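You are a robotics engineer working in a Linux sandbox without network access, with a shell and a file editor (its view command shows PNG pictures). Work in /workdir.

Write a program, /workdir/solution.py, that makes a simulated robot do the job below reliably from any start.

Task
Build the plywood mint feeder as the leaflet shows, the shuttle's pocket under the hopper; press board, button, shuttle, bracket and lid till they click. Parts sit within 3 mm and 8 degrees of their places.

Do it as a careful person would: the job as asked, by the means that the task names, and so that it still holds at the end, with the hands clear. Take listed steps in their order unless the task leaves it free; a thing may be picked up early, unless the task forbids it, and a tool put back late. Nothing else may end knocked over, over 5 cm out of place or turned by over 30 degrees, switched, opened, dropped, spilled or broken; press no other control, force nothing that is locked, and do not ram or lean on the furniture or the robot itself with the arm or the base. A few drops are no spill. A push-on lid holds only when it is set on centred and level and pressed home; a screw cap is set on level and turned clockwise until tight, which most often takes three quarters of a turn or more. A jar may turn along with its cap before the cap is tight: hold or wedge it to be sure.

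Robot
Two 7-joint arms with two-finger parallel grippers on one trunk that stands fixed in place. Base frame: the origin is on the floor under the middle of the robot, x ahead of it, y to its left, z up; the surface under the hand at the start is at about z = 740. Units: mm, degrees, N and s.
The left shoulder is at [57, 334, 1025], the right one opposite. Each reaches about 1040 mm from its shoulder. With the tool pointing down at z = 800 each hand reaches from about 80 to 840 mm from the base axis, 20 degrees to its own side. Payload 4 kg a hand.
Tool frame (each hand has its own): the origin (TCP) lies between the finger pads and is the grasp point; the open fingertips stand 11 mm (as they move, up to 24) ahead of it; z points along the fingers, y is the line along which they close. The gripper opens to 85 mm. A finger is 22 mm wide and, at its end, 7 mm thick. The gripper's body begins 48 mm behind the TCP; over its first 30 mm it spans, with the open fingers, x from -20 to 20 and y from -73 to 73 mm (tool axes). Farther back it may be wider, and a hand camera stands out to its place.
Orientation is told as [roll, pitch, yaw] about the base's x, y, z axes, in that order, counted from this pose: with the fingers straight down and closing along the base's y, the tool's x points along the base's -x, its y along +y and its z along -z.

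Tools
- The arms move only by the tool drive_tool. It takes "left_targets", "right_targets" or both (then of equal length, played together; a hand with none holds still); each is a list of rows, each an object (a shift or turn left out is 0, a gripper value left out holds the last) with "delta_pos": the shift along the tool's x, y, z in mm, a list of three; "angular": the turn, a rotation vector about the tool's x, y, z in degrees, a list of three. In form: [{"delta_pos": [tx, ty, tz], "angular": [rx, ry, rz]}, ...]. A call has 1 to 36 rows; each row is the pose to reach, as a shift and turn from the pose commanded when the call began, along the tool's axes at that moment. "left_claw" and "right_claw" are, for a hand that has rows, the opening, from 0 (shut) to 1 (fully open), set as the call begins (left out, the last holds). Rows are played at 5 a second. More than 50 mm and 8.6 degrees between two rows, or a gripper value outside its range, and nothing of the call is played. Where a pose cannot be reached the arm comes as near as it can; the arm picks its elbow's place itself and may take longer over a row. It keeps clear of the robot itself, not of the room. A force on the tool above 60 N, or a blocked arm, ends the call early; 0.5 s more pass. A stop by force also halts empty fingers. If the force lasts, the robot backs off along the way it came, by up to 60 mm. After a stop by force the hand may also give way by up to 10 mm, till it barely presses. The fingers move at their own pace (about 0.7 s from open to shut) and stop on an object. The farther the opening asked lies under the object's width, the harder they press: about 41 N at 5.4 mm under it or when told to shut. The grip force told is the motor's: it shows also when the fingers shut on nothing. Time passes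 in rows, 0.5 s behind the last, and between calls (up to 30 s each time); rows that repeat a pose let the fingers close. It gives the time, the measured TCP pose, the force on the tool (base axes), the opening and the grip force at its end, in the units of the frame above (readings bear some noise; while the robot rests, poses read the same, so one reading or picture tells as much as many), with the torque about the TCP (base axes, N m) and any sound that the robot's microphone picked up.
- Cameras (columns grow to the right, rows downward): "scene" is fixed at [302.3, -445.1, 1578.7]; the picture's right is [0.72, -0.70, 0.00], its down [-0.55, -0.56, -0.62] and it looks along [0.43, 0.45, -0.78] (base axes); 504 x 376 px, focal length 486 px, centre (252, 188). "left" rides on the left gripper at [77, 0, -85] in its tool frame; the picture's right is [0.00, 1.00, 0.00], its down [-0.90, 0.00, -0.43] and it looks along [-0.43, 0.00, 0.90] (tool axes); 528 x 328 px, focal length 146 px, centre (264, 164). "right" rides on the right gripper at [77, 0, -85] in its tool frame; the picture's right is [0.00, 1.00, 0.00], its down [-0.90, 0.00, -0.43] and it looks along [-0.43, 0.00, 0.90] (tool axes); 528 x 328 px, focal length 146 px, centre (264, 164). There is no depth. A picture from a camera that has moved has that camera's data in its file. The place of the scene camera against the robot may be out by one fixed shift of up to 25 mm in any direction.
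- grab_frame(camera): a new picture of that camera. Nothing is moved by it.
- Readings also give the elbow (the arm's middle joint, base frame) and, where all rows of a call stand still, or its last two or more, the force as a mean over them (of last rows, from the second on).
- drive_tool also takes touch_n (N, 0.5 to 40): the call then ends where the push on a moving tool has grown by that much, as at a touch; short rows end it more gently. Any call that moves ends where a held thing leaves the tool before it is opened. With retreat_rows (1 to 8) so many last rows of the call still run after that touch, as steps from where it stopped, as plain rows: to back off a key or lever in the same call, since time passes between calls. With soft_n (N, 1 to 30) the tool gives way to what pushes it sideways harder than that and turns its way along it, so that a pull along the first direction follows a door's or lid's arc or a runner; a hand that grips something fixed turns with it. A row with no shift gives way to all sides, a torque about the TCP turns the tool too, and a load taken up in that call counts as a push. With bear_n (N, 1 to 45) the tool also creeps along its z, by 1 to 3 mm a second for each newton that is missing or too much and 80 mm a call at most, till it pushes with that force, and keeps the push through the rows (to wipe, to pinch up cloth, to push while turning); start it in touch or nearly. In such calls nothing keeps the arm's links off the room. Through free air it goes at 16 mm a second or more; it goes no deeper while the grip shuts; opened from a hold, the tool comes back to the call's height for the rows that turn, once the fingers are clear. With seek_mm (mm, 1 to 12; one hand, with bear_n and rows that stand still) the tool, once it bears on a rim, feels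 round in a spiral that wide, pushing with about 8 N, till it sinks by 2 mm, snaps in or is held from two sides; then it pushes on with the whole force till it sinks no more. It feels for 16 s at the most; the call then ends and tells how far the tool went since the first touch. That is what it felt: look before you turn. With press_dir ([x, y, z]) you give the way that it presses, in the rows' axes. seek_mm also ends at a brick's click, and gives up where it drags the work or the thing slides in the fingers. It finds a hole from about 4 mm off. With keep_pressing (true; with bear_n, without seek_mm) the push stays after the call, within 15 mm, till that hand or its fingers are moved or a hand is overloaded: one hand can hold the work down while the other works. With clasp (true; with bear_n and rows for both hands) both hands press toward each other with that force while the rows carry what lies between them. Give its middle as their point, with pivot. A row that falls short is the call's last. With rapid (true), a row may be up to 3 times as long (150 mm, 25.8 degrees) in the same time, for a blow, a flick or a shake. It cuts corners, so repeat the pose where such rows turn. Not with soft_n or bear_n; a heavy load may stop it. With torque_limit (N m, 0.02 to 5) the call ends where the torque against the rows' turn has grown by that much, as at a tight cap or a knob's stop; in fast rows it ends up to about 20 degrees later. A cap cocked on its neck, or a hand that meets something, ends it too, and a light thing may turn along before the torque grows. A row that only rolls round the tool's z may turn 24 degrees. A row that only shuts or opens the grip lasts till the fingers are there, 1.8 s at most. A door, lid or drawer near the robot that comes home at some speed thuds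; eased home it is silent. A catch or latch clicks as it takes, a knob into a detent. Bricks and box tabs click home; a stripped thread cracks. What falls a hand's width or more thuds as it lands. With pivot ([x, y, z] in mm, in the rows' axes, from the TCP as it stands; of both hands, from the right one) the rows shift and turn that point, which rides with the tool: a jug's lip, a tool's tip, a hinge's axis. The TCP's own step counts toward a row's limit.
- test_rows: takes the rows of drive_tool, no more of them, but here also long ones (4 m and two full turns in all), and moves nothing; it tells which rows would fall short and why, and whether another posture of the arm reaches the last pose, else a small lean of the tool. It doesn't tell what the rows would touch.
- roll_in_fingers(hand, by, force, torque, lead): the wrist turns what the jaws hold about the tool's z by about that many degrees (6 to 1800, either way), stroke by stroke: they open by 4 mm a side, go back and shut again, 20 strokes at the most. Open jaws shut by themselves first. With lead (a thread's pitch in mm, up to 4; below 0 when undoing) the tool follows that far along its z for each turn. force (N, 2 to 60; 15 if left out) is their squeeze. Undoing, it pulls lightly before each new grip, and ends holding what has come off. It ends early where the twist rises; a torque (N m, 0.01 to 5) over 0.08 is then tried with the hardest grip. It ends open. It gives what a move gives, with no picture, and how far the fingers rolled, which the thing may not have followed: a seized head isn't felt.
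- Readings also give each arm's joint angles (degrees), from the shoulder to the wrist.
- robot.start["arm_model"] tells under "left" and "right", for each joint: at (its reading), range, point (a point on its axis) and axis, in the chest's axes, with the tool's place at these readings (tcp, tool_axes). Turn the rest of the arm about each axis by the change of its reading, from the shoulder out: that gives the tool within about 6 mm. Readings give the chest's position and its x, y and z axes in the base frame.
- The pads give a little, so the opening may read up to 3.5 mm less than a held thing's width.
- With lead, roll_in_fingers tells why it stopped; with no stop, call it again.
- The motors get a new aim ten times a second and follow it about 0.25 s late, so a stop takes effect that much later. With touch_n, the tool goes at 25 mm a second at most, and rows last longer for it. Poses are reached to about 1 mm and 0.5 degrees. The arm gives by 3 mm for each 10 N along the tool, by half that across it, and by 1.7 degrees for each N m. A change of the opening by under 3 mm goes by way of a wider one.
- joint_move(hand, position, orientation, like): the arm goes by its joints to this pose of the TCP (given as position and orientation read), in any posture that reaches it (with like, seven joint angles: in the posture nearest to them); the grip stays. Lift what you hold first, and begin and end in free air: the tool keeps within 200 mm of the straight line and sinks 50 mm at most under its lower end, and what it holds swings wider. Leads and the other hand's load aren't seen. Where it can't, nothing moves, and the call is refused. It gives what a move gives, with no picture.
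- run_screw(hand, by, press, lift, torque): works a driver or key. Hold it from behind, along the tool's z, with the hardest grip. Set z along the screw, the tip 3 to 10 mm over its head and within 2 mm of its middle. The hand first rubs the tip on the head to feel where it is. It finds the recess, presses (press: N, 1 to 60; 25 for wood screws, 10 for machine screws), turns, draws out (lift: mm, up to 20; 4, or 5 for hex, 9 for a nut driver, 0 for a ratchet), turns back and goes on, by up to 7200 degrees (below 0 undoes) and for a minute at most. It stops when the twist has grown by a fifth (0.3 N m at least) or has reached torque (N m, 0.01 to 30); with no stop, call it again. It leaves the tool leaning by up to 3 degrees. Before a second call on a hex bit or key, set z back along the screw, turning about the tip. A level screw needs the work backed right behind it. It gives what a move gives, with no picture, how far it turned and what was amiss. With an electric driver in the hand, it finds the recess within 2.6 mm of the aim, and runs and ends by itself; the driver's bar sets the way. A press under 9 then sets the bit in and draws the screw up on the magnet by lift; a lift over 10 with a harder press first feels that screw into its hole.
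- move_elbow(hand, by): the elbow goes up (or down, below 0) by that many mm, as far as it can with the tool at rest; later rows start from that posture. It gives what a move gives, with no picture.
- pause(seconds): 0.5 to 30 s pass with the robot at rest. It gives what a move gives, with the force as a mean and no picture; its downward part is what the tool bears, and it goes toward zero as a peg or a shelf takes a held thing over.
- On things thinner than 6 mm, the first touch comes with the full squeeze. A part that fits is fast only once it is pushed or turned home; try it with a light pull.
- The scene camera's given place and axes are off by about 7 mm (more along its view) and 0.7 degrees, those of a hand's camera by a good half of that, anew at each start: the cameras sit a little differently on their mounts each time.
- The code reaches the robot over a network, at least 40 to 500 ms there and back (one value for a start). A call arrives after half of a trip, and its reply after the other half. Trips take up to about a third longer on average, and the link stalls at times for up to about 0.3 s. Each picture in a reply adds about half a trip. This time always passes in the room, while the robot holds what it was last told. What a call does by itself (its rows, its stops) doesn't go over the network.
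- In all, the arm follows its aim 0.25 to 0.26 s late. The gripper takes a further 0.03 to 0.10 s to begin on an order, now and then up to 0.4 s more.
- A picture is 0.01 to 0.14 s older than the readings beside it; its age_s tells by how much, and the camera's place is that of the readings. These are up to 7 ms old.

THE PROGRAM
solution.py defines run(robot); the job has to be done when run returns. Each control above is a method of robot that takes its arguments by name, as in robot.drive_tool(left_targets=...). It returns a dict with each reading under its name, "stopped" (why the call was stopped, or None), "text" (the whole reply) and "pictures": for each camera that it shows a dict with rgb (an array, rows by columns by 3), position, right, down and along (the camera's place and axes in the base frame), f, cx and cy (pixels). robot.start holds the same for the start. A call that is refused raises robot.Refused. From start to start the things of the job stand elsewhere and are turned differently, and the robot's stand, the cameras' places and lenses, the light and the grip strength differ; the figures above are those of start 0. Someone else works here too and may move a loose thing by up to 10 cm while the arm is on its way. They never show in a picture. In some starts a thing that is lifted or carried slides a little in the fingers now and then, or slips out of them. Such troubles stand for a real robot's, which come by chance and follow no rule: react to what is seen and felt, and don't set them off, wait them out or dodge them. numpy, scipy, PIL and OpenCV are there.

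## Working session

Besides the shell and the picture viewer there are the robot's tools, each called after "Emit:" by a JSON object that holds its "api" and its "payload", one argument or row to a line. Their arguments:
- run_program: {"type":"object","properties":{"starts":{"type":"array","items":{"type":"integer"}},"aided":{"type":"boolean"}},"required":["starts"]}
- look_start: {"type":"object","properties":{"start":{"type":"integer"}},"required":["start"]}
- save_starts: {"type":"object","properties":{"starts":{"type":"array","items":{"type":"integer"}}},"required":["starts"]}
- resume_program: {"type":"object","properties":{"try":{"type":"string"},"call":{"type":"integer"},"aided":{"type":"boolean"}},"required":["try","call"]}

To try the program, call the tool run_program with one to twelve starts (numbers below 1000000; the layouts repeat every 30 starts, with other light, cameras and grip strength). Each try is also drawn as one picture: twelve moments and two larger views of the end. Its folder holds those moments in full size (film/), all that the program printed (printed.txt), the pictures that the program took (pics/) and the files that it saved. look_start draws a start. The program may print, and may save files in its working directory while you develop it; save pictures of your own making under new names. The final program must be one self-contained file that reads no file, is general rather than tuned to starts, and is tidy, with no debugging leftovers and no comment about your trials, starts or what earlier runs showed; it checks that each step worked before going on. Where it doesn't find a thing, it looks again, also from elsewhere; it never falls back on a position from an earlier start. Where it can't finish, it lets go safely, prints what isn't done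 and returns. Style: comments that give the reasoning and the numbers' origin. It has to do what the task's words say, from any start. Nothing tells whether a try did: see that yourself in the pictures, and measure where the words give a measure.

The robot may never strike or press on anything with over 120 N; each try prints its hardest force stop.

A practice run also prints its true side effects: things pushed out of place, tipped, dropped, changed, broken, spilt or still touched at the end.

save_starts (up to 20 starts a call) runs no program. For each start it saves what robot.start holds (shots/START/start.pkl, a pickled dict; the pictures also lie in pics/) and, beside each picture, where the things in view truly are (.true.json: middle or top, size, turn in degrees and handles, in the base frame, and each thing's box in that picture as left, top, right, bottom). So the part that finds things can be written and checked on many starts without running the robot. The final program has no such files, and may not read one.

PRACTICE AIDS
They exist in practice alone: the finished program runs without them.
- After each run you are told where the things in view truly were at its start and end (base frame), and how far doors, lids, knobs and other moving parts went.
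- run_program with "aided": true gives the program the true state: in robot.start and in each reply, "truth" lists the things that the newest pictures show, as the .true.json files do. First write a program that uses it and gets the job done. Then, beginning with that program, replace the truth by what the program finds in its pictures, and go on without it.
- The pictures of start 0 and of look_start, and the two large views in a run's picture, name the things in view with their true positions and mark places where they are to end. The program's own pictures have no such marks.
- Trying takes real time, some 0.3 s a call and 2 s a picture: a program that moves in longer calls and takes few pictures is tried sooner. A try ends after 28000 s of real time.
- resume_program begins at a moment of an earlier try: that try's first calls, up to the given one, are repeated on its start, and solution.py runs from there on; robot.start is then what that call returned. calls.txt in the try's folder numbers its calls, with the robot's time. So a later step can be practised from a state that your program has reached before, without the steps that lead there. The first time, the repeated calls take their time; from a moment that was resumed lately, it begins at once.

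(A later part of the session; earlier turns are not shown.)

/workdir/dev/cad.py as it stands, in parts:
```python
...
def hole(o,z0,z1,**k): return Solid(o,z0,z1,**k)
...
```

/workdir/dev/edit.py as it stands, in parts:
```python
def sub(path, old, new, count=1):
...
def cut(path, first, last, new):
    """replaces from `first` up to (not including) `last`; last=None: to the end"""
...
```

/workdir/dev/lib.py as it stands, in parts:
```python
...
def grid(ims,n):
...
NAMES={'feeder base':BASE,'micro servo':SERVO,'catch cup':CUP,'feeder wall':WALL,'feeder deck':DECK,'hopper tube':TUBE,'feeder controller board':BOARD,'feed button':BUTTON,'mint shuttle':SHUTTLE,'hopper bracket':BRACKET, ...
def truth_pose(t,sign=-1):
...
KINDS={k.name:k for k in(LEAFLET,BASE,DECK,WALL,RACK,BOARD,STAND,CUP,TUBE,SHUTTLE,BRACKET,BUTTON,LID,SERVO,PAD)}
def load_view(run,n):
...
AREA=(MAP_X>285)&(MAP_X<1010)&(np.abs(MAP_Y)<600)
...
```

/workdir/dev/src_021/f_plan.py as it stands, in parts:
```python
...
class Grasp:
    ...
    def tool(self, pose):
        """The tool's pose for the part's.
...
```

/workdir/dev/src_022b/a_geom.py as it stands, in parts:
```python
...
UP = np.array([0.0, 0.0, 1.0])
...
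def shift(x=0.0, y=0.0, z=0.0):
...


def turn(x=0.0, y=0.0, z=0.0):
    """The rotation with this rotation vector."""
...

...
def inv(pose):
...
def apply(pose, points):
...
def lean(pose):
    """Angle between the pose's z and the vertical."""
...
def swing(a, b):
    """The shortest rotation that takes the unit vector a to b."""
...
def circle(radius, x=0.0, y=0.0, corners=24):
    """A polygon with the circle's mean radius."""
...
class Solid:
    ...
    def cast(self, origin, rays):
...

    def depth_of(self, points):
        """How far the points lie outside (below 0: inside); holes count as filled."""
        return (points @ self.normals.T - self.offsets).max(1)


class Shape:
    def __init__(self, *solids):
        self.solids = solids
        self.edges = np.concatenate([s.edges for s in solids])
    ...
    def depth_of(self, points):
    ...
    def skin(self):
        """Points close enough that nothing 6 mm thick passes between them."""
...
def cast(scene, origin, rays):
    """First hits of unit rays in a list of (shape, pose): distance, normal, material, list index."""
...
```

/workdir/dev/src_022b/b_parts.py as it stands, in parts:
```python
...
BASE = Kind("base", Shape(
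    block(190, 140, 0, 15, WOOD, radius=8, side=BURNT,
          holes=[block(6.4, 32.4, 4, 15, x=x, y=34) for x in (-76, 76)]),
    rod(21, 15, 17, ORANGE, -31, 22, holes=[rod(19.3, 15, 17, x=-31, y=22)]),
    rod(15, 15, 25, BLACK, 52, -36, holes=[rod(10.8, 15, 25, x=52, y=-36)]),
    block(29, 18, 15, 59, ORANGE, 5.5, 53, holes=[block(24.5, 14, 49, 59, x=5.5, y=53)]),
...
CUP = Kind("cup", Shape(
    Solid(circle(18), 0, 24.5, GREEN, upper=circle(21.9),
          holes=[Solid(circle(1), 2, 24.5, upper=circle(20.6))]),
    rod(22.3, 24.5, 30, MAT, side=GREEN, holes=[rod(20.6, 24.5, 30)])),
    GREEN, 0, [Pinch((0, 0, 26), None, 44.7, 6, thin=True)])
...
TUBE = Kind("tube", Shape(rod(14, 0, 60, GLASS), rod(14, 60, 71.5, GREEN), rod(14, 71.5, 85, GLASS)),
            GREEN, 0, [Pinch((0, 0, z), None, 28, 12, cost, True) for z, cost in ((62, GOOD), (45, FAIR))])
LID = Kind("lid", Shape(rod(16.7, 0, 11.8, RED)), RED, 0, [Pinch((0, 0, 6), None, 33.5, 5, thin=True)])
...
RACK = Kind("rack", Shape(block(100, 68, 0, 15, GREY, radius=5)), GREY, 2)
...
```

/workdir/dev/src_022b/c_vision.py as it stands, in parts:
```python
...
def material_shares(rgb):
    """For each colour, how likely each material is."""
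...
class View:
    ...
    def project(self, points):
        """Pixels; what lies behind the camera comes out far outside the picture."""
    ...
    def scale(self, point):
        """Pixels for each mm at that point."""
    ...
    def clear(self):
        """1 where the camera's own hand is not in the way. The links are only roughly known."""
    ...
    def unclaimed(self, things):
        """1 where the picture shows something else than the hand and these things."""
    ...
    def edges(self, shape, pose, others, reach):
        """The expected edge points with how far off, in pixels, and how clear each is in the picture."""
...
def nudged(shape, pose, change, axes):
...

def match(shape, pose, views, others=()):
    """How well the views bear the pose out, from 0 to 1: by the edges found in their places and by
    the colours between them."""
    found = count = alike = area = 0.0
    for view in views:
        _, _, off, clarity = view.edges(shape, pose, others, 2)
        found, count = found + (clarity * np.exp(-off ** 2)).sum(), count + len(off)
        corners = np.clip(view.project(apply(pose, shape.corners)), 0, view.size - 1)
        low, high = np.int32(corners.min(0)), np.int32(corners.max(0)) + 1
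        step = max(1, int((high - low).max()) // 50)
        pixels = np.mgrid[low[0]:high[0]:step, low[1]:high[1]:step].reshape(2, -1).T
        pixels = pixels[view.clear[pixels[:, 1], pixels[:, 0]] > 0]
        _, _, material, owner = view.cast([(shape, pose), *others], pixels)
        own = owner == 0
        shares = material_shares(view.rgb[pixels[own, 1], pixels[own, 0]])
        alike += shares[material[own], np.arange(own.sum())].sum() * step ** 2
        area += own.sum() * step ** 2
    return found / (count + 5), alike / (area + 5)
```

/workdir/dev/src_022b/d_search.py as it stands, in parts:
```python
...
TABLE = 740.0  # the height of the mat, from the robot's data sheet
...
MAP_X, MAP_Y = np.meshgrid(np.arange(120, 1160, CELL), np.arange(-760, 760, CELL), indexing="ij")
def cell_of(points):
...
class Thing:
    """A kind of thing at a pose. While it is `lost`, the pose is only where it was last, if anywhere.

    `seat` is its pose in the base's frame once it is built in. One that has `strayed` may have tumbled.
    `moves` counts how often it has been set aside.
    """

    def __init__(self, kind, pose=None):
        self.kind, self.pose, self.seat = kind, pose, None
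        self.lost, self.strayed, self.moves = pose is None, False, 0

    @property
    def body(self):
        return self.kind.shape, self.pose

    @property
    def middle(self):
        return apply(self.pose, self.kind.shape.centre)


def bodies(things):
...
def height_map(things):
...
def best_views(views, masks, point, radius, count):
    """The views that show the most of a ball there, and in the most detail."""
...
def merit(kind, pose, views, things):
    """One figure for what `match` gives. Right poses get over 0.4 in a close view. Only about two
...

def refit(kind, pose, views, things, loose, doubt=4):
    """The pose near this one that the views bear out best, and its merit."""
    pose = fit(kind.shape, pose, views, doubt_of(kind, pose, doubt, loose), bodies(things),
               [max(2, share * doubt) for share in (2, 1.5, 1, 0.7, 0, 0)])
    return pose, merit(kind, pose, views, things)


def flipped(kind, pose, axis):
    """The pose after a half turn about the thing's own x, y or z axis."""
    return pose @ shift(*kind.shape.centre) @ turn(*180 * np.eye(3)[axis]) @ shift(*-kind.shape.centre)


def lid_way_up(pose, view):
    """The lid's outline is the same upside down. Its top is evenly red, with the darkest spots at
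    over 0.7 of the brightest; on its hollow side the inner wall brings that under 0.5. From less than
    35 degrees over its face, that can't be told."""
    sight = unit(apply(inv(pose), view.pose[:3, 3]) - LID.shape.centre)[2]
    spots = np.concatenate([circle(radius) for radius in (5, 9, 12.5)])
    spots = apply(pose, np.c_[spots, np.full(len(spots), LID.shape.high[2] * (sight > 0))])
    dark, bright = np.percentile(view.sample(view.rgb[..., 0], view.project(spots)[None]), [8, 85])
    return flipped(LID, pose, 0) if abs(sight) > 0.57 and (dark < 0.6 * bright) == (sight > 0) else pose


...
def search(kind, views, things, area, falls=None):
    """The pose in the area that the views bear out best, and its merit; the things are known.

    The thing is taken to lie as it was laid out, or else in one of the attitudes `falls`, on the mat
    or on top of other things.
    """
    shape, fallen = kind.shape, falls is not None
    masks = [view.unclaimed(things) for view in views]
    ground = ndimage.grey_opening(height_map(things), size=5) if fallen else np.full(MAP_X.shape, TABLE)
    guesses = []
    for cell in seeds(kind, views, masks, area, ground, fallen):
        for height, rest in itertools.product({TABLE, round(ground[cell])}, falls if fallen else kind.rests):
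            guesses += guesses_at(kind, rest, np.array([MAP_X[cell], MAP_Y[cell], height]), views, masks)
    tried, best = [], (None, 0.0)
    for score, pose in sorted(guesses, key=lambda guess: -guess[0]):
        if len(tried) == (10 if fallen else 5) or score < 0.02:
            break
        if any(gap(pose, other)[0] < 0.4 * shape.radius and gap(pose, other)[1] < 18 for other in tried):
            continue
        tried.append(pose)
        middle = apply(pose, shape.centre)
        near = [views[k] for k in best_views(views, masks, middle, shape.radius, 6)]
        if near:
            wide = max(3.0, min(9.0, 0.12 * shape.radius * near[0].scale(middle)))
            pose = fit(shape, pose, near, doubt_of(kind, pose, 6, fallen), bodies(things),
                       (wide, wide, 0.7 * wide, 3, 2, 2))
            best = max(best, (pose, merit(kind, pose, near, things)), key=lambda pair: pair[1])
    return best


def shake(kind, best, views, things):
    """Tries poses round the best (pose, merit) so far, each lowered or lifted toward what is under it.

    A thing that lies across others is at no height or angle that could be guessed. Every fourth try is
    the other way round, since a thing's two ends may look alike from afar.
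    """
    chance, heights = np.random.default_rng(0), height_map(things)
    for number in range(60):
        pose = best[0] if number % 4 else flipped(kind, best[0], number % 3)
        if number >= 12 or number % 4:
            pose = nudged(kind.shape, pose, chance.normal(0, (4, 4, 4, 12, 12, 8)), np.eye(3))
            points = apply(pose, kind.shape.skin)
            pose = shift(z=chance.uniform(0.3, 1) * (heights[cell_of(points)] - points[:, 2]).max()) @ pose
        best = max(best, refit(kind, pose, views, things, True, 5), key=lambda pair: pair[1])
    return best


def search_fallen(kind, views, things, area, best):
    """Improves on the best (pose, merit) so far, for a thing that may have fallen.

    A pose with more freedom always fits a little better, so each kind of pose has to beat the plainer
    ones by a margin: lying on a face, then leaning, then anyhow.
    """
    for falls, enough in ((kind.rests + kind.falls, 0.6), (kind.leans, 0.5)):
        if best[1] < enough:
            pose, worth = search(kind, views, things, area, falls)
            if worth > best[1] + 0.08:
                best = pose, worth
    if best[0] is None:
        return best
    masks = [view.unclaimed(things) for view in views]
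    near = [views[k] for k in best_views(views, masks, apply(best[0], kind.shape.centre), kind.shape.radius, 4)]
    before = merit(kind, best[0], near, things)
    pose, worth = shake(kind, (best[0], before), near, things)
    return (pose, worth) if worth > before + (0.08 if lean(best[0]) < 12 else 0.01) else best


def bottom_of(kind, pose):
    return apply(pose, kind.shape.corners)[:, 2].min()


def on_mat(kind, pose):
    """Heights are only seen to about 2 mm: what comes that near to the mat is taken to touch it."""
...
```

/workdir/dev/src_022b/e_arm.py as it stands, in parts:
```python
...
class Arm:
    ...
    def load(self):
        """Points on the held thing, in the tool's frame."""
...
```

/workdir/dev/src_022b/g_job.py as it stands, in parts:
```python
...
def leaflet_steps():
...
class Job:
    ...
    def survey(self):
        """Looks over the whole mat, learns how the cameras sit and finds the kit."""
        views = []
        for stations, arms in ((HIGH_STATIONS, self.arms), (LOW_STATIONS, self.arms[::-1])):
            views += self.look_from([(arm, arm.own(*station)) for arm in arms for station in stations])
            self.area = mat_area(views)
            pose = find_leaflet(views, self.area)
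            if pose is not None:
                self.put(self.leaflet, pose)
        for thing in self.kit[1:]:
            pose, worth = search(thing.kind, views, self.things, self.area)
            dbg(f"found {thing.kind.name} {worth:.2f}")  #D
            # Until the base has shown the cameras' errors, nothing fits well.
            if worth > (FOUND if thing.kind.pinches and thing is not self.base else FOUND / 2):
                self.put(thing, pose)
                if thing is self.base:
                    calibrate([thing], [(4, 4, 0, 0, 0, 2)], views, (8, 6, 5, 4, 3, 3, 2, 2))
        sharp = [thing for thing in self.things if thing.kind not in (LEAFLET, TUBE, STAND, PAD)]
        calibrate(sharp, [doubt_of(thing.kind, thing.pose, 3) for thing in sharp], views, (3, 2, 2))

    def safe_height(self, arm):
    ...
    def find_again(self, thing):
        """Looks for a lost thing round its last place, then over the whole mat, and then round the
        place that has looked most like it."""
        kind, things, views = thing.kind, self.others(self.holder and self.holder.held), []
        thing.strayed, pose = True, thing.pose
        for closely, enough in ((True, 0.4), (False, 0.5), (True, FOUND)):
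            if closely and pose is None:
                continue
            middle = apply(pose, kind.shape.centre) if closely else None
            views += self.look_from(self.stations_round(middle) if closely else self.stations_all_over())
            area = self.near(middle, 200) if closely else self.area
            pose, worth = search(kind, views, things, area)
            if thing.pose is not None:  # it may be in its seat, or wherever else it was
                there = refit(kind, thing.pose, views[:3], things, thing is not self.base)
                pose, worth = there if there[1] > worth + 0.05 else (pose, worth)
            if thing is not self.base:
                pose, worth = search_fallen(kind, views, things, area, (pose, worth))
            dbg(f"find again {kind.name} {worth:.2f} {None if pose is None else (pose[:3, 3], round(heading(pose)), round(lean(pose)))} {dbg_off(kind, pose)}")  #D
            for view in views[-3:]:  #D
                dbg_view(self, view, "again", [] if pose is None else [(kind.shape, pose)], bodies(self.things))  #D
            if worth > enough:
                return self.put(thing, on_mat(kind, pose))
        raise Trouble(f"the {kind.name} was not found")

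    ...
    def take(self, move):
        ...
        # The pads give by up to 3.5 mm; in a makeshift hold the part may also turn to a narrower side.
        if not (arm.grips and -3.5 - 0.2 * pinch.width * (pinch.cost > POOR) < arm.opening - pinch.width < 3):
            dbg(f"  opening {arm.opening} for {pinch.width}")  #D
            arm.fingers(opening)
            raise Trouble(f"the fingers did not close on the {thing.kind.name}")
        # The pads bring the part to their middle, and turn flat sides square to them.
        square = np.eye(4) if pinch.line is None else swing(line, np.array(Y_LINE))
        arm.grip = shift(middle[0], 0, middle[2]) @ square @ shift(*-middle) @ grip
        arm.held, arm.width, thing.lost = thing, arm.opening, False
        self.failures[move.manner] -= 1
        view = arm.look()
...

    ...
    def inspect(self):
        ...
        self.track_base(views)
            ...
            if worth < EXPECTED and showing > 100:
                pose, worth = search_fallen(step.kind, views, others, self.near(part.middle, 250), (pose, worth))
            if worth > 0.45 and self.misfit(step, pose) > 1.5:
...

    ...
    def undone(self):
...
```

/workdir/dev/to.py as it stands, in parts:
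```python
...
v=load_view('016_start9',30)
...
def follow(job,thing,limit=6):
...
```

View /tmp/a.png

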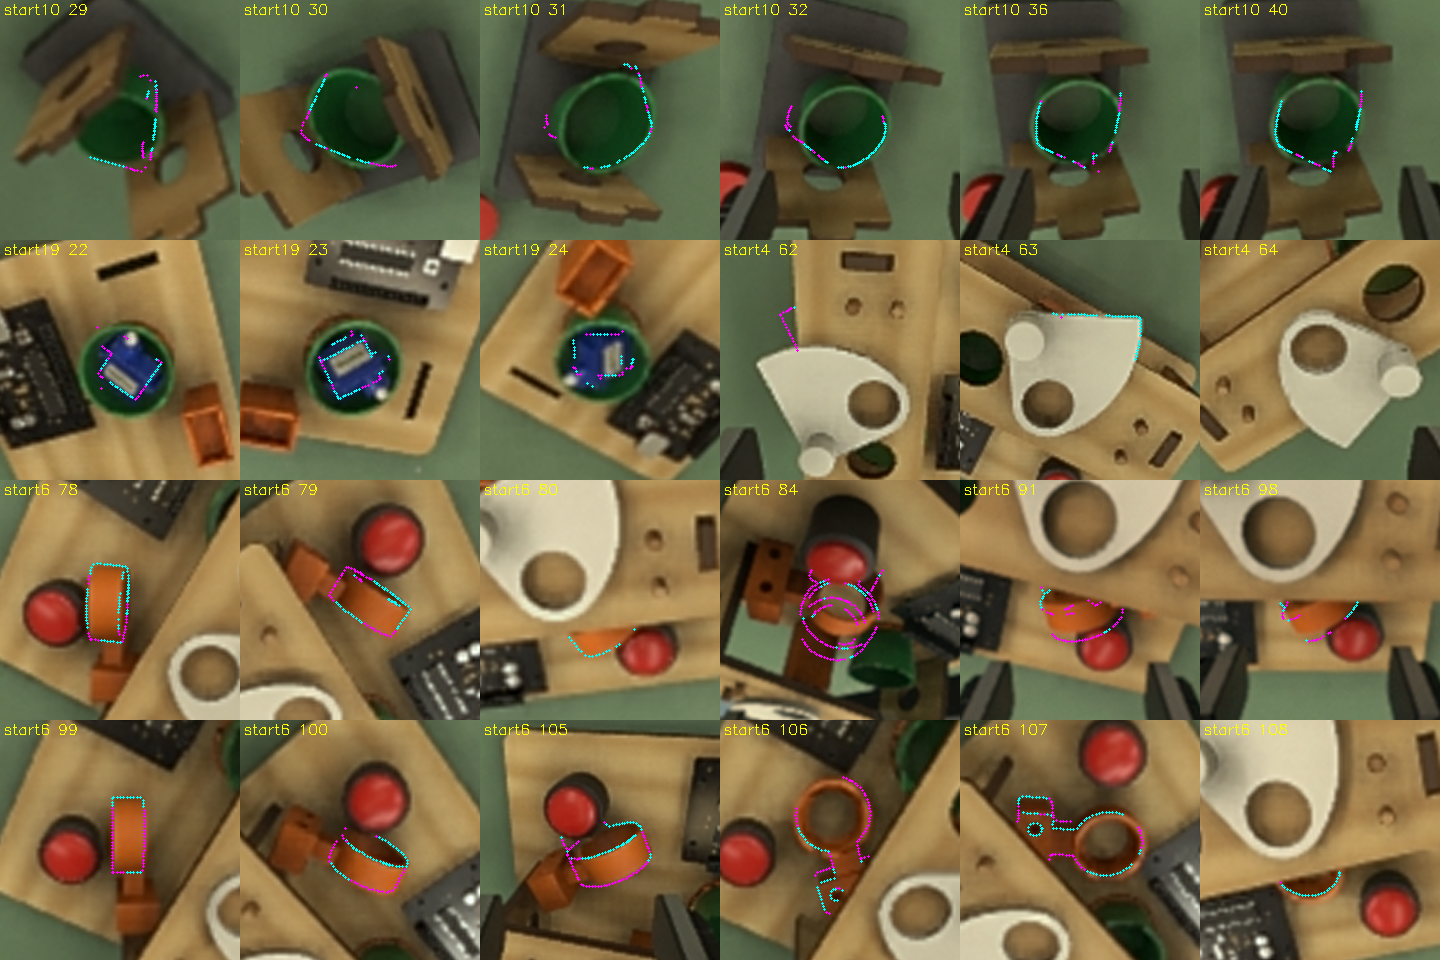

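```bash
cd /workdir && cat > /tmp/p.py <<'EOF'
exec(open('/workdir/dev/edit.py').read())
sub(A,'''    def depth_of(self, points):
        """How far the points lie outside (below 0: inside); holes count as filled."""
        return (points @ self.normals.T - self.offsets).max(1)
''','''    def depth_of(self, points):
        """How far the points lie outside (below 0: inside); holes count as filled."""
        return (points @ self.normals.T - self.offsets).max(1)

    def buries(self, points):
        """Which points lie over 2 mm deep in the material."""
        return np.all([self.depth_of(points) < -2] + [hole.depth_of(points) > 2 for hole in self.holes], axis=0)
''')
cut(C,"def match(",None,'''def pixels_round(view, shape, pose, margin):
    """Some 50 by 50 clear pixels in the box round the shape, widened by that share, and the area of each."""
    corners = view.project(apply(pose, shape.corners))
    spare = margin * np.ptp(np.clip(corners, 0, view.size), axis=0).max()
    low, high = (np.int32(np.clip(end, 0, view.size - 1)) for end in (corners.min(0) - spare, corners.max(0) + spare))
    step = max(1, int((high - low).max() + 1) // 50)
    pixels = np.mgrid[low[0]:high[0] + 1:step, low[1]:high[1] + 1:step].reshape(2, -1).T
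    return pixels[view.clear[pixels[:, 1], pixels[:, 0]] > 0], step ** 2


def match(shape, pose, views, others=()):
    """How well the views bear the pose out, from 0 to 1: by the edges found in their places and by
    the colours between them."""
    found = count = alike = area = 0.0
    for view in views:
        _, _, off, clarity = view.edges(shape, pose, others, 2)
        found, count = found + (clarity * np.exp(-off ** 2)).sum(), count + len(off)
        pixels, each = pixels_round(view, shape, pose, 0)
        _, _, material, owner = view.cast([(shape, pose), *others], pixels)
        own = owner == 0
        shares = material_shares(view.rgb[pixels[own, 1], pixels[own, 0]])
        alike += shares[material[own], np.arange(own.sum())].sum() * each
        area += own.sum() * each
    return found / (count + 5), alike / (area + 5)


def coverage(shape, pose, colour, views, others):
    """The share that the shape accounts for of what has its colour round it and is nothing else."""
    own = stray = 0.0
    for view in views:
        pixels, each = pixels_round(view, shape, pose, 0.5)
        _, _, material, owner = view.cast([(shape, pose), *others], pixels)
        shares = view.shares[:, pixels[:, 1], pixels[:, 0]]
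        beyond = np.maximum(0, shares[colour] - shares[material, np.arange(len(pixels))])
        own, stray = own + shares[colour, owner == 0].sum() * each, stray + beyond[owner != 0].sum() * each
    return (own + 1) / (own + stray + 1)
''')
sub(D,'''def refit(kind, pose, views, things, loose, doubt=4):''','''def fallen_merit(kind, pose, views, things):
    """The merit of a pose that may be anywhere, when all else is known. One that is sunk into other
    things or hidden by them has few edges to prove, so it must also be possible and explain its colour.
    The cup is only a thin skin."""
    points = apply(pose, kind.shape.skin)
    buried = points[:, 2] < TABLE - 2
    for thing in things:
        if thing.kind is not CUP and np.linalg.norm(thing.middle - points[0]) < thing.kind.shape.radius + 2 * kind.shape.radius:
            local = apply(inv(thing.pose), points)
            buried |= np.any([solid.buries(local) for solid in thing.kind.shape.solids], axis=0)
    explained = coverage(kind.shape, pose, kind.colour, views, bodies(things))
    return merit(kind, pose, views, things) * min(1, explained + 0.1) / (1 + 8 * buried.mean())


def refit(kind, pose, views, things, loose, doubt=4, rating=merit):''')
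sub(D,"    return pose, merit(kind, pose, views, things)\n","    return pose, rating(kind, pose, views, things)\n")
sub(D,"best = max(best, (pose, merit(kind, pose, near, things)), key","best = max(best, (pose, (fallen_merit if fallen else merit)(kind, pose, near, things)), key")
sub(D,"refit(kind, pose, views, things, True, 5), key","refit(kind, pose, views, things, True, 5, fallen_merit), key")
cut(D,"def search_fallen(","def bottom_of(",'''def search_fallen(kind, views, things, area, pose):
    """The best pose and its merit for a thing that may have fallen, or may be at that pose.

    A pose with more freedom always fits a little better, so each kind of pose has to beat the plainer
    ones by a margin: lying on a face, then leaning, then anyhow.
    """
    masks = [view.unclaimed(things) for view in views]

    def rated(pose):
        near = [views[k] for k in best_views(views, masks, apply(pose, kind.shape.centre), kind.shape.radius, 4)]
        return pose, fallen_merit(kind, pose, near, things), near

    best = (None, 0.0, []) if pose is None else rated(pose)
    for falls, enough in ((kind.rests + kind.falls, 0.7), (kind.leans, 0.55)):
        pose = search(kind, views, things, area, falls)[0] if best[1] < enough else None
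        if pose is not None and rated(pose)[1] > best[1] + 0.08:
            best = rated(pose)
    if best[0] is not None:
        pose, worth = shake(kind, best[:2], best[2], things)
        if worth > best[1] + (0.08 if lean(best[0]) < 12 else 0.01):
            return pose, worth
    return best[:2]


''')
sub(G,"search_fallen(kind, views, things, area, (pose, worth))","search_fallen(kind, views, things, area, pose)")
sub(G,"self.near(part.middle, 250), (pose, worth))","self.near(part.middle, 250), pose)")
EOF
python3 /tmp/p.py; cat > dev/fa.py <<'EOF'
exec(open('/workdir/dev/lib.py').read())
import re
# fa.py k n [filter...]: re-runs the stored "find again" cases, every n-th from k
def cases():
    out=[]
    for f in sorted(glob.glob('/workdir/runs/0[2-9]*/log.txt')):
        text=open(f).read(); run=f.split('/')[-2]
        for m in re.finditer(r'find again (\w+) (\S+) .*\n\(v(\d+)\)',text):
            if m[1]!='base': out.append((run,m[1],int(m[3]),float(m[2])))
    return out
def err(kind,pose,truth):
    ts=[t for t in truth if NAMES.get(t['name']) is kind]
    if pose is None or not ts: return 99,0,0
    c=apply(pose,kind.shape.centre); t=min(ts,key=lambda t:np.linalg.norm(t['centre']-c))
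    return np.linalg.norm(t['centre']-c),t['tilt'],lean(pose)
if sys.argv[0].endswith('fa.py'):
  cs=[c for c in cases() if not sys.argv[3:] or any(re.search(a,f"{c[0]}:{c[1]}:{c[2]}") for a in sys.argv[3:])]
  for run,name,n,old in cs[int(sys.argv[1])::int(sys.argv[2])]:
    kind=KINDS[name]; vs=[load_view(run,k) for k in (n,n+1,n+2) if glob.glob(f'/workdir/runs/{run}/v{k:03d}_again.pkl')]
    if not vs[0].poses: continue
    things=vs[0].things; mid=np.mean([v.tool[:3,3] for v in vs],0); area=AREA&(np.hypot(MAP_X-mid[0],MAP_Y-mid[1])<230)
    t0=time.time(); pose,w=search(kind,vs,things,area); pose,w=search_fallen(kind,vs,things,area,pose)
    e0,e1=err(kind,vs[0].poses[0],vs[0].truth),err(kind,pose,vs[0].truth)
    flag=lambda e: 'BAD' if e[0]>3.5 or abs(e[1]-e[2])>15 and not (kind is LID and abs(e[1]+e[2]-180)<15) else 'ok'
    print(f"{run}:{name}:{n} t{e1[1]} old {old:.2f} e{e0[0]:.0f} l{e0[2]:.0f} {flag(e0)} | new {w:.2f} e{e1[0]:.0f} l{e1[2]:.0f} {flag(e1)} {time.time()-t0:.0f}s",flush=True)
EOF
export OMP_NUM_THREADS=1; for k in 0 1; do timeout 570 python3 dev/fa.py $k 2 023_start10:cup 023_start19 023_start4:sh 023_start6:br 023_start5:tube 022_start2:deck 023_start3:board > /tmp/o$k.txt 2>&1 & done; wait; cat /tmp/o0.txt /tmp/o1.txt | sort
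```

```text
022_start2:deck:103 t0 old 0.94 e1 l0 ok | new 0.94 e1 l1 ok 10s
022_start2:deck:70 t21 old 0.47 e32 l14 BAD | new 0.85 e0 l21 ok 25s
022_start2:deck:77 t21 old 0.45 e16 l4 BAD | new 0.87 e1 l20 ok 26s
022_start2:deck:94 t8 old 0.93 e1 l8 ok | new 0.92 e1 l8 ok 14s
023_start10:cup:29 t0 old 0.43 e7 l81 BAD | new 0.35 e8 l82 BAD 19s
023_start10:cup:33 t0 old 0.51 e9 l57 BAD | new 0.73 e1 l1 ok 18s
023_start10:cup:37 t0 old 0.54 e10 l57 BAD | new 0.45 e10 l57 BAD 19s
023_start10:cup:41 t0 old 0.49 e10 l57 BAD | new 0.39 e9 l61 BAD 20s
023_start10:cup:45 t0 old 0.53 e8 l68 BAD | new 0.41 e8 l69 BAD 20s
023_start19:servo:22 t55 old 0.41 e9 l88 BAD | new 0.47 e1 l50 ok 34s
023_start3:board:11 t180 old 0.60 e2 l179 ok | new 0.61 e1 l179 ok 12s
023_start3:board:18 t0 old 0.67 e0 l0 ok | new 0.67 e0 l0 ok 16s
023_start3:board:7 t180 old 0.45 e5 l157 BAD | new 0.43 e1 l180 ok 39s
023_start4:shuttle:62 t7 old 0.80 e35 l12 BAD | new 0.76 e1 l7 ok 21s
023_start5:tube:100 t90 old 0.87 e2 l87 ok | new 0.72 e1 l88 ok 7s
023_start5:tube:90 t90 old 0.56 e47 l92 BAD | new 0.57 e47 l92 BAD 10s
023_start6:bracket:106 t8 old 0.42 e1 l173 BAD | new 0.22 e3 l13 ok 32s
023_start6:bracket:78 t90 old 0.59 e17 l89 BAD | new 0.56 e1 l90 ok 41s
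023_start6:bracket:85 t90 old 0.48 e19 l89 BAD | new 0.43 e1 l91 ok 38s
023_start6:bracket:92 t90 old 0.48 e20 l89 BAD | new 0.41 e1 l90 ok 37s
023_start6:bracket:99 t90 old 0.50 e15 l90 BAD | new 0.44 e1 l90 ok 40s
```

```bash
cd /workdir && cat > /tmp/p.py <<'EOF'
exec(open('/workdir/dev/edit.py').read())
cut(D,"def flipped(","def lid_way_up(",'''def flipped(kind, pose, axis):
    """The pose after a half turn about the thing's own x, y or z axis. The tube is known by its band."""
    middle = kind.shape.solids[1].centre if kind is TUBE else kind.shape.centre
    return pose @ shift(*middle) @ turn(*180 * np.eye(3)[axis]) @ shift(*-middle)


''')
cut(D,"def shake(","def search_fallen(",'''def shake(kind, best, views, things):
    """Tries poses round the best (pose, merit) so far, since what lies on or between other things is at
    no height or angle that could be guessed.

    Most tries are a little askew, and moved toward what is under them. The rest are the other way round,
    since a thing's ends may look alike from afar, or on another of its faces.
    """
    chance, heights, centre = np.random.default_rng(0), height_map(things), kind.shape.centre
    faces = itertools.cycle(kind.rests[:1] + kind.falls)
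    for number in range(80):
        pose = best[0]
        if number % 8 == 0:
            pose = flipped(kind, pose, number % 3)
        elif number % 8 == 4:
            face = next(faces)
            pose = swing(pose[:3, :3] @ face[2, :3], UP) @ pose
            pose = shift(*apply(best[0], centre) - apply(pose, centre)) @ pose
        else:
            pose = nudged(kind.shape, pose, chance.normal(0, (4, 4, 4, 12, 12, 8)), np.eye(3))
            points = apply(pose, kind.shape.skin)
            pose = shift(z=chance.random() * min(20, (heights[cell_of(points)] - points[:, 2]).max())) @ pose
        best = max(best, refit(kind, pose, views, things, True, 5, fallen_merit), key=lambda pair: pair[1])
    return best


''')
EOF
python3 /tmp/p.py;  export OMP_NUM_THREADS=1; for k in 0 1; do (python3 dev/fa.py $k 2 > /tmp/o$k.txt 2>&1 &) ; done; sleep 570; cat /tmp/o0.txt /tmp/o1.txt | wc -l
```

```text
74
```

```bash
cd /workdir && sleep 150; pgrep -f fa.py | wc -l; cat /tmp/o0.txt /tmp/o1.txt | wc -l; cat /tmp/o0.txt /tmp/o1.txt | grep BAD | sort; cat /tmp/o0.txt /tmp/o1.txt | grep -v BAD | awk '$10<0.5' | sort | cut -c1-100
```

```text
0
91
021_start17:wall:45 t7 old 0.79 e1 l7 ok | new 0.51 e2 l90 BAD 25s
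022_start2:deck:70 t21 old 0.47 e32 l14 BAD | new 0.85 e0 l21 ok 25s
022_start2:deck:77 t21 old 0.45 e16 l4 BAD | new 0.87 e1 l20 ok 27s
022_start2:lid:127 t167 old 0.75 e4 l0 BAD | new 0.75 e4 l0 BAD 5s
022_start7:wall:23 t0 old 0.77 e1 l0 ok | new 0.49 e2 l89 BAD 26s
023_start10:cup:29 t0 old 0.43 e7 l81 BAD | new 0.64 e1 l2 ok 26s
023_start10:cup:33 t0 old 0.51 e9 l57 BAD | new 0.73 e2 l1 ok 22s
023_start10:cup:37 t0 old 0.54 e10 l57 BAD | new 0.73 e1 l1 ok 22s
023_start10:cup:41 t0 old 0.49 e10 l57 BAD | new 0.72 e1 l2 ok 21s
023_start10:cup:45 t0 old 0.53 e8 l68 BAD | new 0.74 e1 l2 ok 23s
023_start19:servo:22 t55 old 0.41 e9 l88 BAD | new 0.35 e4 l59 BAD 33s
023_start3:board:7 t180 old 0.45 e5 l157 BAD | new 0.45 e2 l178 ok 40s
023_start4:shuttle:62 t7 old 0.80 e35 l12 BAD | new 0.76 e1 l7 ok 26s
023_start5:lid:114 t0 old 0.77 e0 l3 ok | new 0.20 e43 l82 BAD 7s
023_start5:tube:90 t90 old 0.56 e47 l92 BAD | new 0.74 e1 l90 ok 12s
023_start6:bracket:106 t8 old 0.42 e1 l173 BAD | new 0.31 e4 l11 BAD 35s
023_start6:bracket:78 t90 old 0.59 e17 l89 BAD | new 0.56 e2 l89 ok 42s
023_start6:bracket:85 t90 old 0.48 e19 l89 BAD | new 0.44 e1 l91 ok 34s
023_start6:bracket:92 t90 old 0.48 e20 l89 BAD | new 0.40 e2 l91 ok 36s
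023_start6:bracket:99 t90 old 0.50 e15 l90 BAD | new 0.44 e1 l91 ok 37s
023_start8:lid:82 t0 old 0.75 e1 l4 ok | new 0.18 e55 l95 BAD 8s
023_start9:wall:56 t0 old 0.83 e0 l15 ok | new 0.00 e99 l0 BAD 35s
022_start18:cup:13 t0 old 0.56 e2 l9 ok | new 0.48 e2 l9 ok 23s
023_start9:servo:43 t0 old 0.46 e1 l0 ok | new 0.45 e1 l0 ok 21s
```

```bash
cd /workdir && cat > /tmp/p.py <<'EOF'
exec(open('/workdir/dev/edit.py').read())
cut(D,"def fallen_merit(","def refit(",'''def fallen_merit(kind, pose, views, things):
    """The merit of a pose that may be anywhere, when all else is known.

    One that is sunk into other things or hidden by them has few edges to prove, so it must also be
    possible and account for its colour. The hollows of the cup, the lid and the rack aren't modelled.
    """
    points = apply(pose, kind.shape.skin)
    buried = points[:, 2] < TABLE - 2
    for thing in things:
        reach = thing.kind.shape.radius + 2 * kind.shape.radius
        if thing.kind not in (CUP, TUBE, RACK) and np.linalg.norm(thing.middle - points[0]) < reach:
            local = apply(inv(thing.pose), points)
            buried |= np.any([solid.buries(local) for solid in thing.kind.shape.solids], axis=0)
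    explained = coverage(kind.shape, pose, kind.colour, views, bodies(things))
    return merit(kind, pose, views, things) * min(1, explained + 0.1) / (1 + 8 * buried.mean())


''')
cut(D,"def search_fallen(","def bottom_of(",'''def search_fallen(kind, views, things, area, likely):
    """The best pose and its merit for a thing that may have fallen, or may be near a likely pose.

    A pose with more freedom always fits a little better, so each kind of pose has to beat the plainer
    ones by a margin: as it was laid out, lying on another face, leaning, and then anyhow.
    """
    masks = [view.unclaimed(things) for view in views]

    def near(pose):
        return [views[k] for k in best_views(views, masks, apply(pose, kind.shape.centre), kind.shape.radius, 4)]

    def better(best, pose, margin):
        worth = 0.0 if pose is None else fallen_merit(kind, pose, near(pose), things)
        return (pose, worth) if worth > best[1] + margin else best

    best = better((None, 0.0), search(kind, views, things, area)[0], 0)
    for pose in likely:
        best = better(best, refit(kind, pose, near(pose), things, True)[0], 0.05)
    for falls, enough in ((kind.rests + kind.falls, 0.7), (kind.leans, 0.55)):
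        if best[1] < enough:
            best = better(best, search(kind, views, things, area, falls)[0], 0.08)
    if best[0] is None:
        return best
    return better(best, shake(kind, best, near(best[0]), things), 0.08 if lean(best[0]) < 12 else 0.01)


''')
sub(D,'''        best = max(best, refit(kind, pose, views, things, True, 5, fallen_merit), key=lambda pair: pair[1])
    return best
''','''        best = max(best, refit(kind, pose, views, things, True, 5, fallen_merit), key=lambda pair: pair[1])
    return best[0]
''')
sub(G,'''            pose, worth = search(kind, views, things, area)
            if thing.pose is not None:  # it may be in its seat, or wherever else it was
                there = refit(kind, thing.pose, views[:3], things, thing is not self.base)
                pose, worth = there if there[1] > worth + 0.05 else (pose, worth)
            if thing is not self.base:
                pose, worth = search_fallen(kind, views, things, area, pose)
''','''            if thing is self.base:
                pose, worth = search(kind, views, things, area)
            else:
                pose, worth = search_fallen(kind, views, things, area, likely)
''')
sub(G,'''        thing.strayed, pose = True, thing.pose
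''','''        thing.strayed, pose = True, thing.pose
        likely = [pose for pose in (thing.pose, thing.taken_at) if pose is not None]
        likely += [self.base.pose @ step.seat for step in self.undone[:2] if step.kind is kind]
''')
sub(G,"self.near(part.middle, 250), pose)","self.near(part.middle, 250), [pose])")
sub(G,'''        arm.held, arm.width, thing.lost = thing, arm.opening, False
''','''        arm.held, arm.width, thing.lost, thing.taken_at = thing, arm.opening, False, thing.pose
''')
sub(D,'''    `moves` counts how often it has been set aside.
''','''    `moves` counts how often it has been set aside, and `taken_at` is where it was last picked up.
''')
sub(D,"        self.kind, self.pose, self.seat = kind, pose, None\n","        self.kind, self.pose, self.seat, self.taken_at = kind, pose, None, None\n")
sub('/workdir/dev/fa.py',"pose,w=search(kind,vs,things,area); pose,w=search_fallen(kind,vs,things,area,pose)","base=[t for t in things if t.kind is BASE][0]; pose,w=search_fallen(kind,vs,things,area,[base.pose@s.seat for s in leaflet_steps() if s.kind is kind])")
EOF
python3 /tmp/p.py; sed -n '/def find_again/,/def confirm/p' src/g_job.py; export OMP_NUM_THREADS=1; for k in 0 1; do timeout 570 python3 dev/fa.py $k 2 021_start17:wall 022_start7:wall 023_start19 023_start5:lid 023_start6:bracket:106 023_start8:lid 023_start9:wall 023_start3:wall 022_start18:cup > /tmp/o$k.txt 2>&1 & done; wait; cat /tmp/o0.txt /tmp/o1.txt | sort
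```

```text
    def find_again(self, thing):
        """Looks for a lost thing round its last place, then over the whole mat, and then round the
        place that has looked most like it."""
        kind, things, views = thing.kind, self.others(self.holder and self.holder.held), []
        thing.strayed, pose = True, thing.pose
        likely = [pose for pose in (thing.pose, thing.taken_at) if pose is not None]
        likely += [self.base.pose @ step.seat for step in self.undone[:2] if step.kind is kind]
        for closely, enough in ((True, 0.4), (False, 0.5), (True, FOUND)):
            if closely and pose is None:
                continue
            middle = apply(pose, kind.shape.centre) if closely else None
            views += self.look_from(self.stations_round(middle) if closely else self.stations_all_over())
            area = self.near(middle, 200) if closely else self.area
            if thing is self.base:
                pose, worth = search(kind, views, things, area)
            else:
                pose, worth = search_fallen(kind, views, things, area, likely)
            dbg(f"find again {kind.name} {worth:.2f} {None if pose is None else (pose[:3, 3], round(heading(pose)), round(lean(pose)))} {dbg_off(kind, pose)}")  #D
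            for view in views[-3:]:  #D
                dbg_view(self, view, "again", [] if pose is None else [(kind.shape, pose)], bodies(self.things))  #D
            if worth > enough:
                return self.put(thing, on_mat(kind, pose))
        raise Trouble(f"the {kind.name} was not found")

    def confirm(self, thing, view):
021_start17:wall:45 t7 old 0.79 e1 l7 ok | new 0.79 e1 l7 ok 10s
022_start18:cup:13 t0 old 0.56 e2 l9 ok | new 0.53 e22 l32 BAD 22s
022_start7:wall:23 t0 old 0.77 e1 l0 ok | new 0.77 e1 l0 ok 10s
023_start19:servo:22 t55 old 0.41 e9 l88 BAD | new 0.35 e4 l59 BAD 34s
023_start3:wall:51 t15 old 0.79 e1 l15 ok | new 0.72 e1 l15 ok 15s
023_start3:wall:64 t90 old 0.94 e2 l90 ok | new 0.94 e2 l90 ok 10s
023_start5:lid:114 t0 old 0.77 e0 l3 ok | new 0.77 e0 l3 ok 14s
023_start6:bracket:106 t8 old 0.42 e1 l173 BAD | new 0.31 e4 l11 BAD 37s
023_start8:lid:82 t0 old 0.75 e1 l4 ok | new 0.75 e1 l4 ok 15s
023_start9:wall:56 t15 old 0.83 e0 l15 ok | new 0.84 e0 l15 ok 34s
023_start9:wall:69 t0 old 0.85 e0 l0 ok | new 0.85 e0 l0 ok 9s
```

```bash
cd /workdir && cat > /tmp/t.py <<'EOF'
exec(open('/workdir/dev/fa.py').read())
ims=[]
def crop(v,kind,pose,things,c,tag,size=230,rad=50):
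    px=v.project(c); h=int(np.clip(v.scale(c)*rad,16,160)); s=size/(2*h)
    M=np.float32([[s,0,size/2-s*px[0]],[0,s,size/2-s*px[1]]])
    im=cv2.warpAffine(np.clip(v.rgb[:,:,::-1],0,255).astype('u1'),M,(size,size),flags=cv2.INTER_CUBIC)
    P,a_,off,cl=v.edges(kind.shape,pose,bodies(things),2)
    for q,o,k in zip(v.project(P),off,cl): cv2.circle(im,tuple((q*s+M[:,2]).astype(int)),1,(255,255,0) if k*np.exp(-o*o)>.4 else (255,0,255),-1)
    cv2.putText(im,tag,(3,14),0,.45,(0,255,255),1); return im
for run,name,n in (('022_start18','cup',13),('023_start19','servo',22),('023_start6','bracket',106)):
    kind=KINDS[name]; vs=[load_view(run,k) for k in (n,n+1,n+2)]; things=vs[0].things; base=[t for t in things if t.kind is BASE][0]
    mid=np.mean([v.tool[:3,3] for v in vs],0); area=AREA&(np.hypot(MAP_X-mid[0],MAP_Y-mid[1])<230)
    pose,w=search_fallen(kind,vs,things,area,[base.pose@s.seat for s in leaflet_steps() if s.kind is kind])
    t=[t for t in vs[0].truth if NAMES.get(t['name']) is kind][0]; print(t['centre'],t['yaw'],t['tilt'])
    true=max((refit(kind,truth_pose(t,-1)@turn(z=0) if a is None else shift(*t['centre'])@turn(z=a)@turn(x=t['tilt'])@turn(z=t['yaw']-a)@shift(*-kind.shape.centre),vs,things,True,1.5) for a in (None,*range(0,360,30))),key=lambda p:p[1])[0]
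    for p in (pose,true):
        tag=f"{fallen_merit(kind,p,vs,things):.2f} e/c {np.round(match(kind.shape,p,vs,bodies(things)),2)} cov {coverage(kind.shape,p,kind.colour,vs,bodies(things)):.2f}"; print(name,tag,err(kind,p,vs[0].truth))
        ims+=[crop(v,kind,p,things,np.array(t['centre']),tag[:4]) for v in vs]
cv2.imwrite('/tmp/a.png',grid(ims,6))
EOF
OMP_NUM_THREADS=1 python3 /tmp/t.py
```

```text
[456.0, -111.0, 770.0] 151.0 0
cup 0.53 e/c [0.7  0.59] cov 0.93 (np.float64(21.595833604640994), 0, 32.280166121258105)
cup 0.52 e/c [0.66 0.72] cov 0.97 (np.float64(1.204376772447578), 0, 5.54057226806175)
[475.0, -41.0, 779.0] 158.0 55
servo 0.35 e/c [0.47 0.72] cov 0.81 (np.float64(3.6157196680225674), 55, 58.728103733831446)
servo 0.46 e/c [0.55 0.73] cov 0.90 (np.float64(1.1510967833208643), 55, 54.80333323093441)
[448.0, 44.0, 763.0] 48.0 8
bracket 0.31 e/c [0.45 0.89] cov 0.73 (np.float64(3.687197427364663), 8, 11.023964543649498)
bracket 0.34 e/c [0.49 0.89] cov 0.74 (np.float64(3.422059416013167), 8, 9.93715742653207)
```

View /tmp/a.png

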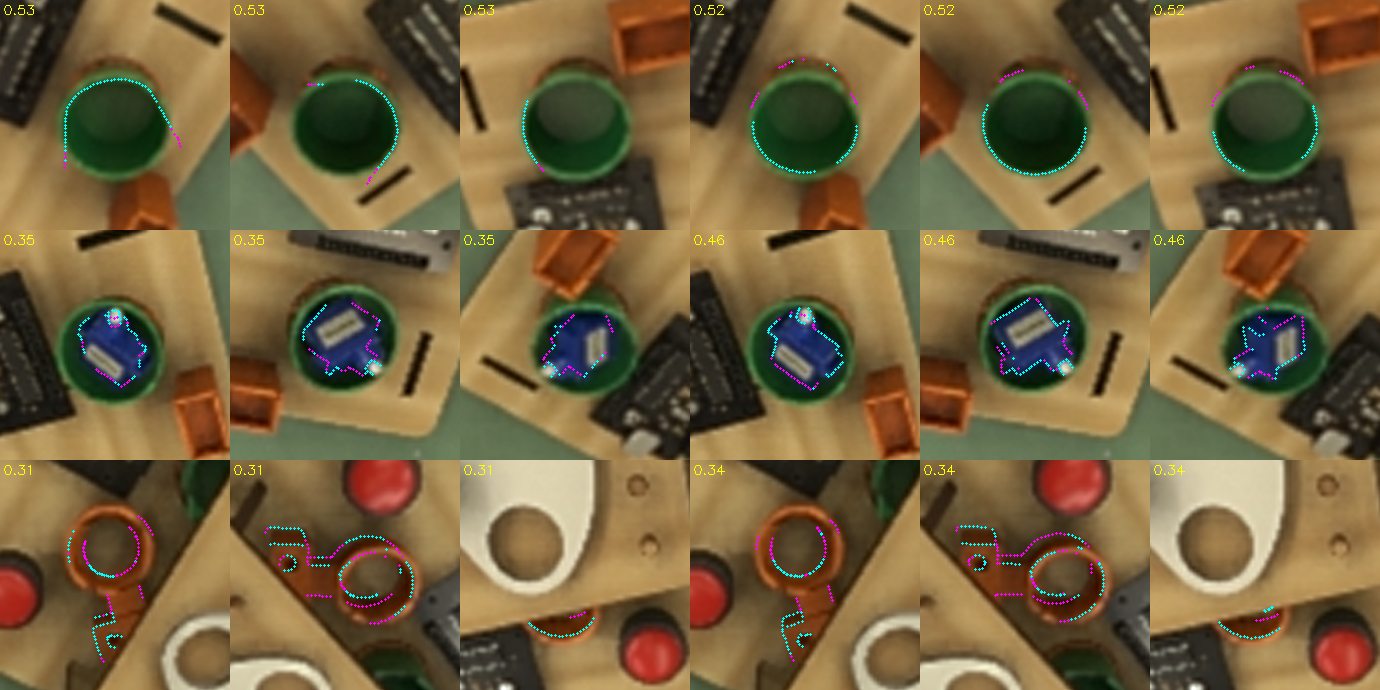

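```bash
cd /workdir && cat > /tmp/p.py <<'EOF'
exec(open('/workdir/dev/edit.py').read())
sub(D,'''    One that is sunk into other things or hidden by them has few edges to prove, so it must also be
    possible and account for its colour. The hollows of the cup, the lid and the rack aren't modelled.
''','''    One that is sunk into other things or hidden by them has few edges to prove, so it must also account
    for its colour and be neither buried nor afloat. Cup, lid and rack have hollows that the models lack.
''')
sub(D,'''    explained = coverage(kind.shape, pose, kind.colour, views, bodies(things))
    return merit(kind, pose, views, things) * min(1, explained + 0.1) / (1 + 8 * buried.mean())
''','''    afloat = max(0, (points[:, 2] - height_map(things)[cell_of(points)]).min() - 4)
    explained = coverage(kind.shape, pose, kind.colour, views, bodies(things))
    return merit(kind, pose, views, things) * min(1, explained + 0.1) / (1 + 8 * buried.mean() + afloat / 10)
''')
sub(G,'''                pose, worth = search(kind, views, things, area)
            else:''','''                there = [refit(kind, pose, views, things, False) for pose in likely]
                pose, worth = max([search(kind, views, things, area), *there], key=lambda pair: pair[1])
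            else:''')
EOF
python3 /tmp/p.py; cat > dev/to3.py <<'EOF'
exec(open('/workdir/dev/to.py').read())
# to3.py run:view:kind ... finds the part anew in stored views and follows the plan
for arg in sys.argv[1:]:
    run,n,name=arg.split(':'); n=int(n); vs=[load_view(run,k) for k in (n,n+1,n+2)]; kind=KINDS[name]; things=vs[0].things
    job=Job(r); job.area=AREA; job.kit=list(things); job.base=[t for t in job.kit if t.kind is BASE][0]
    for a in job.arms: a.pose=a.parking
    f=f'/tmp/pose_{run}_{n}.pkl'
    if not os.path.exists(f):
        mid=np.mean([v.tool[:3,3] for v in vs],0); area=AREA&(np.hypot(MAP_X-mid[0],MAP_Y-mid[1])<230)
        pickle.dump(search_fallen(kind,vs,things,area,[job.base.pose@s.seat for s in job.steps if s.kind is kind]),open(f,'wb'))
    pose,w=pickle.load(open(f,'rb')); thing=Thing(kind,on_mat(kind,pose)); job.kit.append(thing)
    for t in things:
        for s in job.steps:
            if t.seat is not None and s.kind is t.kind and np.linalg.norm(s.seat[:3,3]-t.seat[:3,3])<8: s.part=t
    tr=min([t for t in vs[0].truth if NAMES.get(t['name']) is kind],key=lambda t:np.linalg.norm(t['centre']-thing.middle))
    t0=time.time(); print(arg,f"{w:.2f} e{np.linalg.norm(tr['centre']-thing.middle):.1f}",round(lean(thing.pose)),apply(inv(job.base.pose),thing.middle).round(),follow(job,thing),f"{time.time()-t0:.0f}s",flush=True)
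EOF
export OMP_NUM_THREADS=1; (timeout 570 python3 dev/to3.py 023_start10:29:cup 023_start19:22:servo 022_start18:13:cup > /tmp/o1.txt 2>&1 & timeout 570 python3 dev/to3.py 023_start4:62:shuttle 023_start6:78:bracket 023_start6:106:bracket 022_start2:70:deck > /tmp/o2.txt 2>&1; wait); cat /tmp/o1.txt /tmp/o2.txt
```

```text
023_start10:29:cup 0.64 e0.9 2 [  66. -275.   29.] l p0.0 w45 t0/2 c1.0 OK 1s
023_start19:22:servo 0.35 e3.6 59 [-36.  23.  38.] r p5.5 w22 t59/0 c7.0 -> 0>0 | r p0.0 w12 t0/0 c0.7 OK 13s
Traceback (most recent call last):
  File "/workdir/dev/to3.py", line 16, in <module>
    t0=time.time(); print(arg,f"{w:.2f} e{np.linalg.norm(tr['centre']-thing.middle):.1f}",round(lean(thing.pose)),apply(inv(job.base.pose),thing.middle).round(),follow(job,thing),f"{time.time()-t0:.0f}s",flush=True)
                                                                                                                                                                 ~~~~~~^^^^^^^^^^^
  File "<string>", line 31, in follow
  File "<string>", line 2089, in build
IndexError: list index out of range
023_start4:62:shuttle 0.77 e1.3 7 [13. 46. 91.] r p0.0 w15 t15/22 c1.6 OK 3s
023_start6:78:bracket 0.54 e1.6 90 [44. -7. 31.] r p5.1 w63 t65/29 c7.3 -> 9>9 | l p0.0 w34 t15/7 c1.2 OK 28s
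023_start6:106:bracket 0.31 e3.7 11 [28.  6. 22.] there is no way to take the bracket FAIL 36s
022_start2:70:deck 0.75 e0.4 21 [  9. -40.  43.] r p5.8 w40 t44/25 c6.9 -> 0>0 | r p0.0 w58 t15/15 c0.7 OK 11s
```

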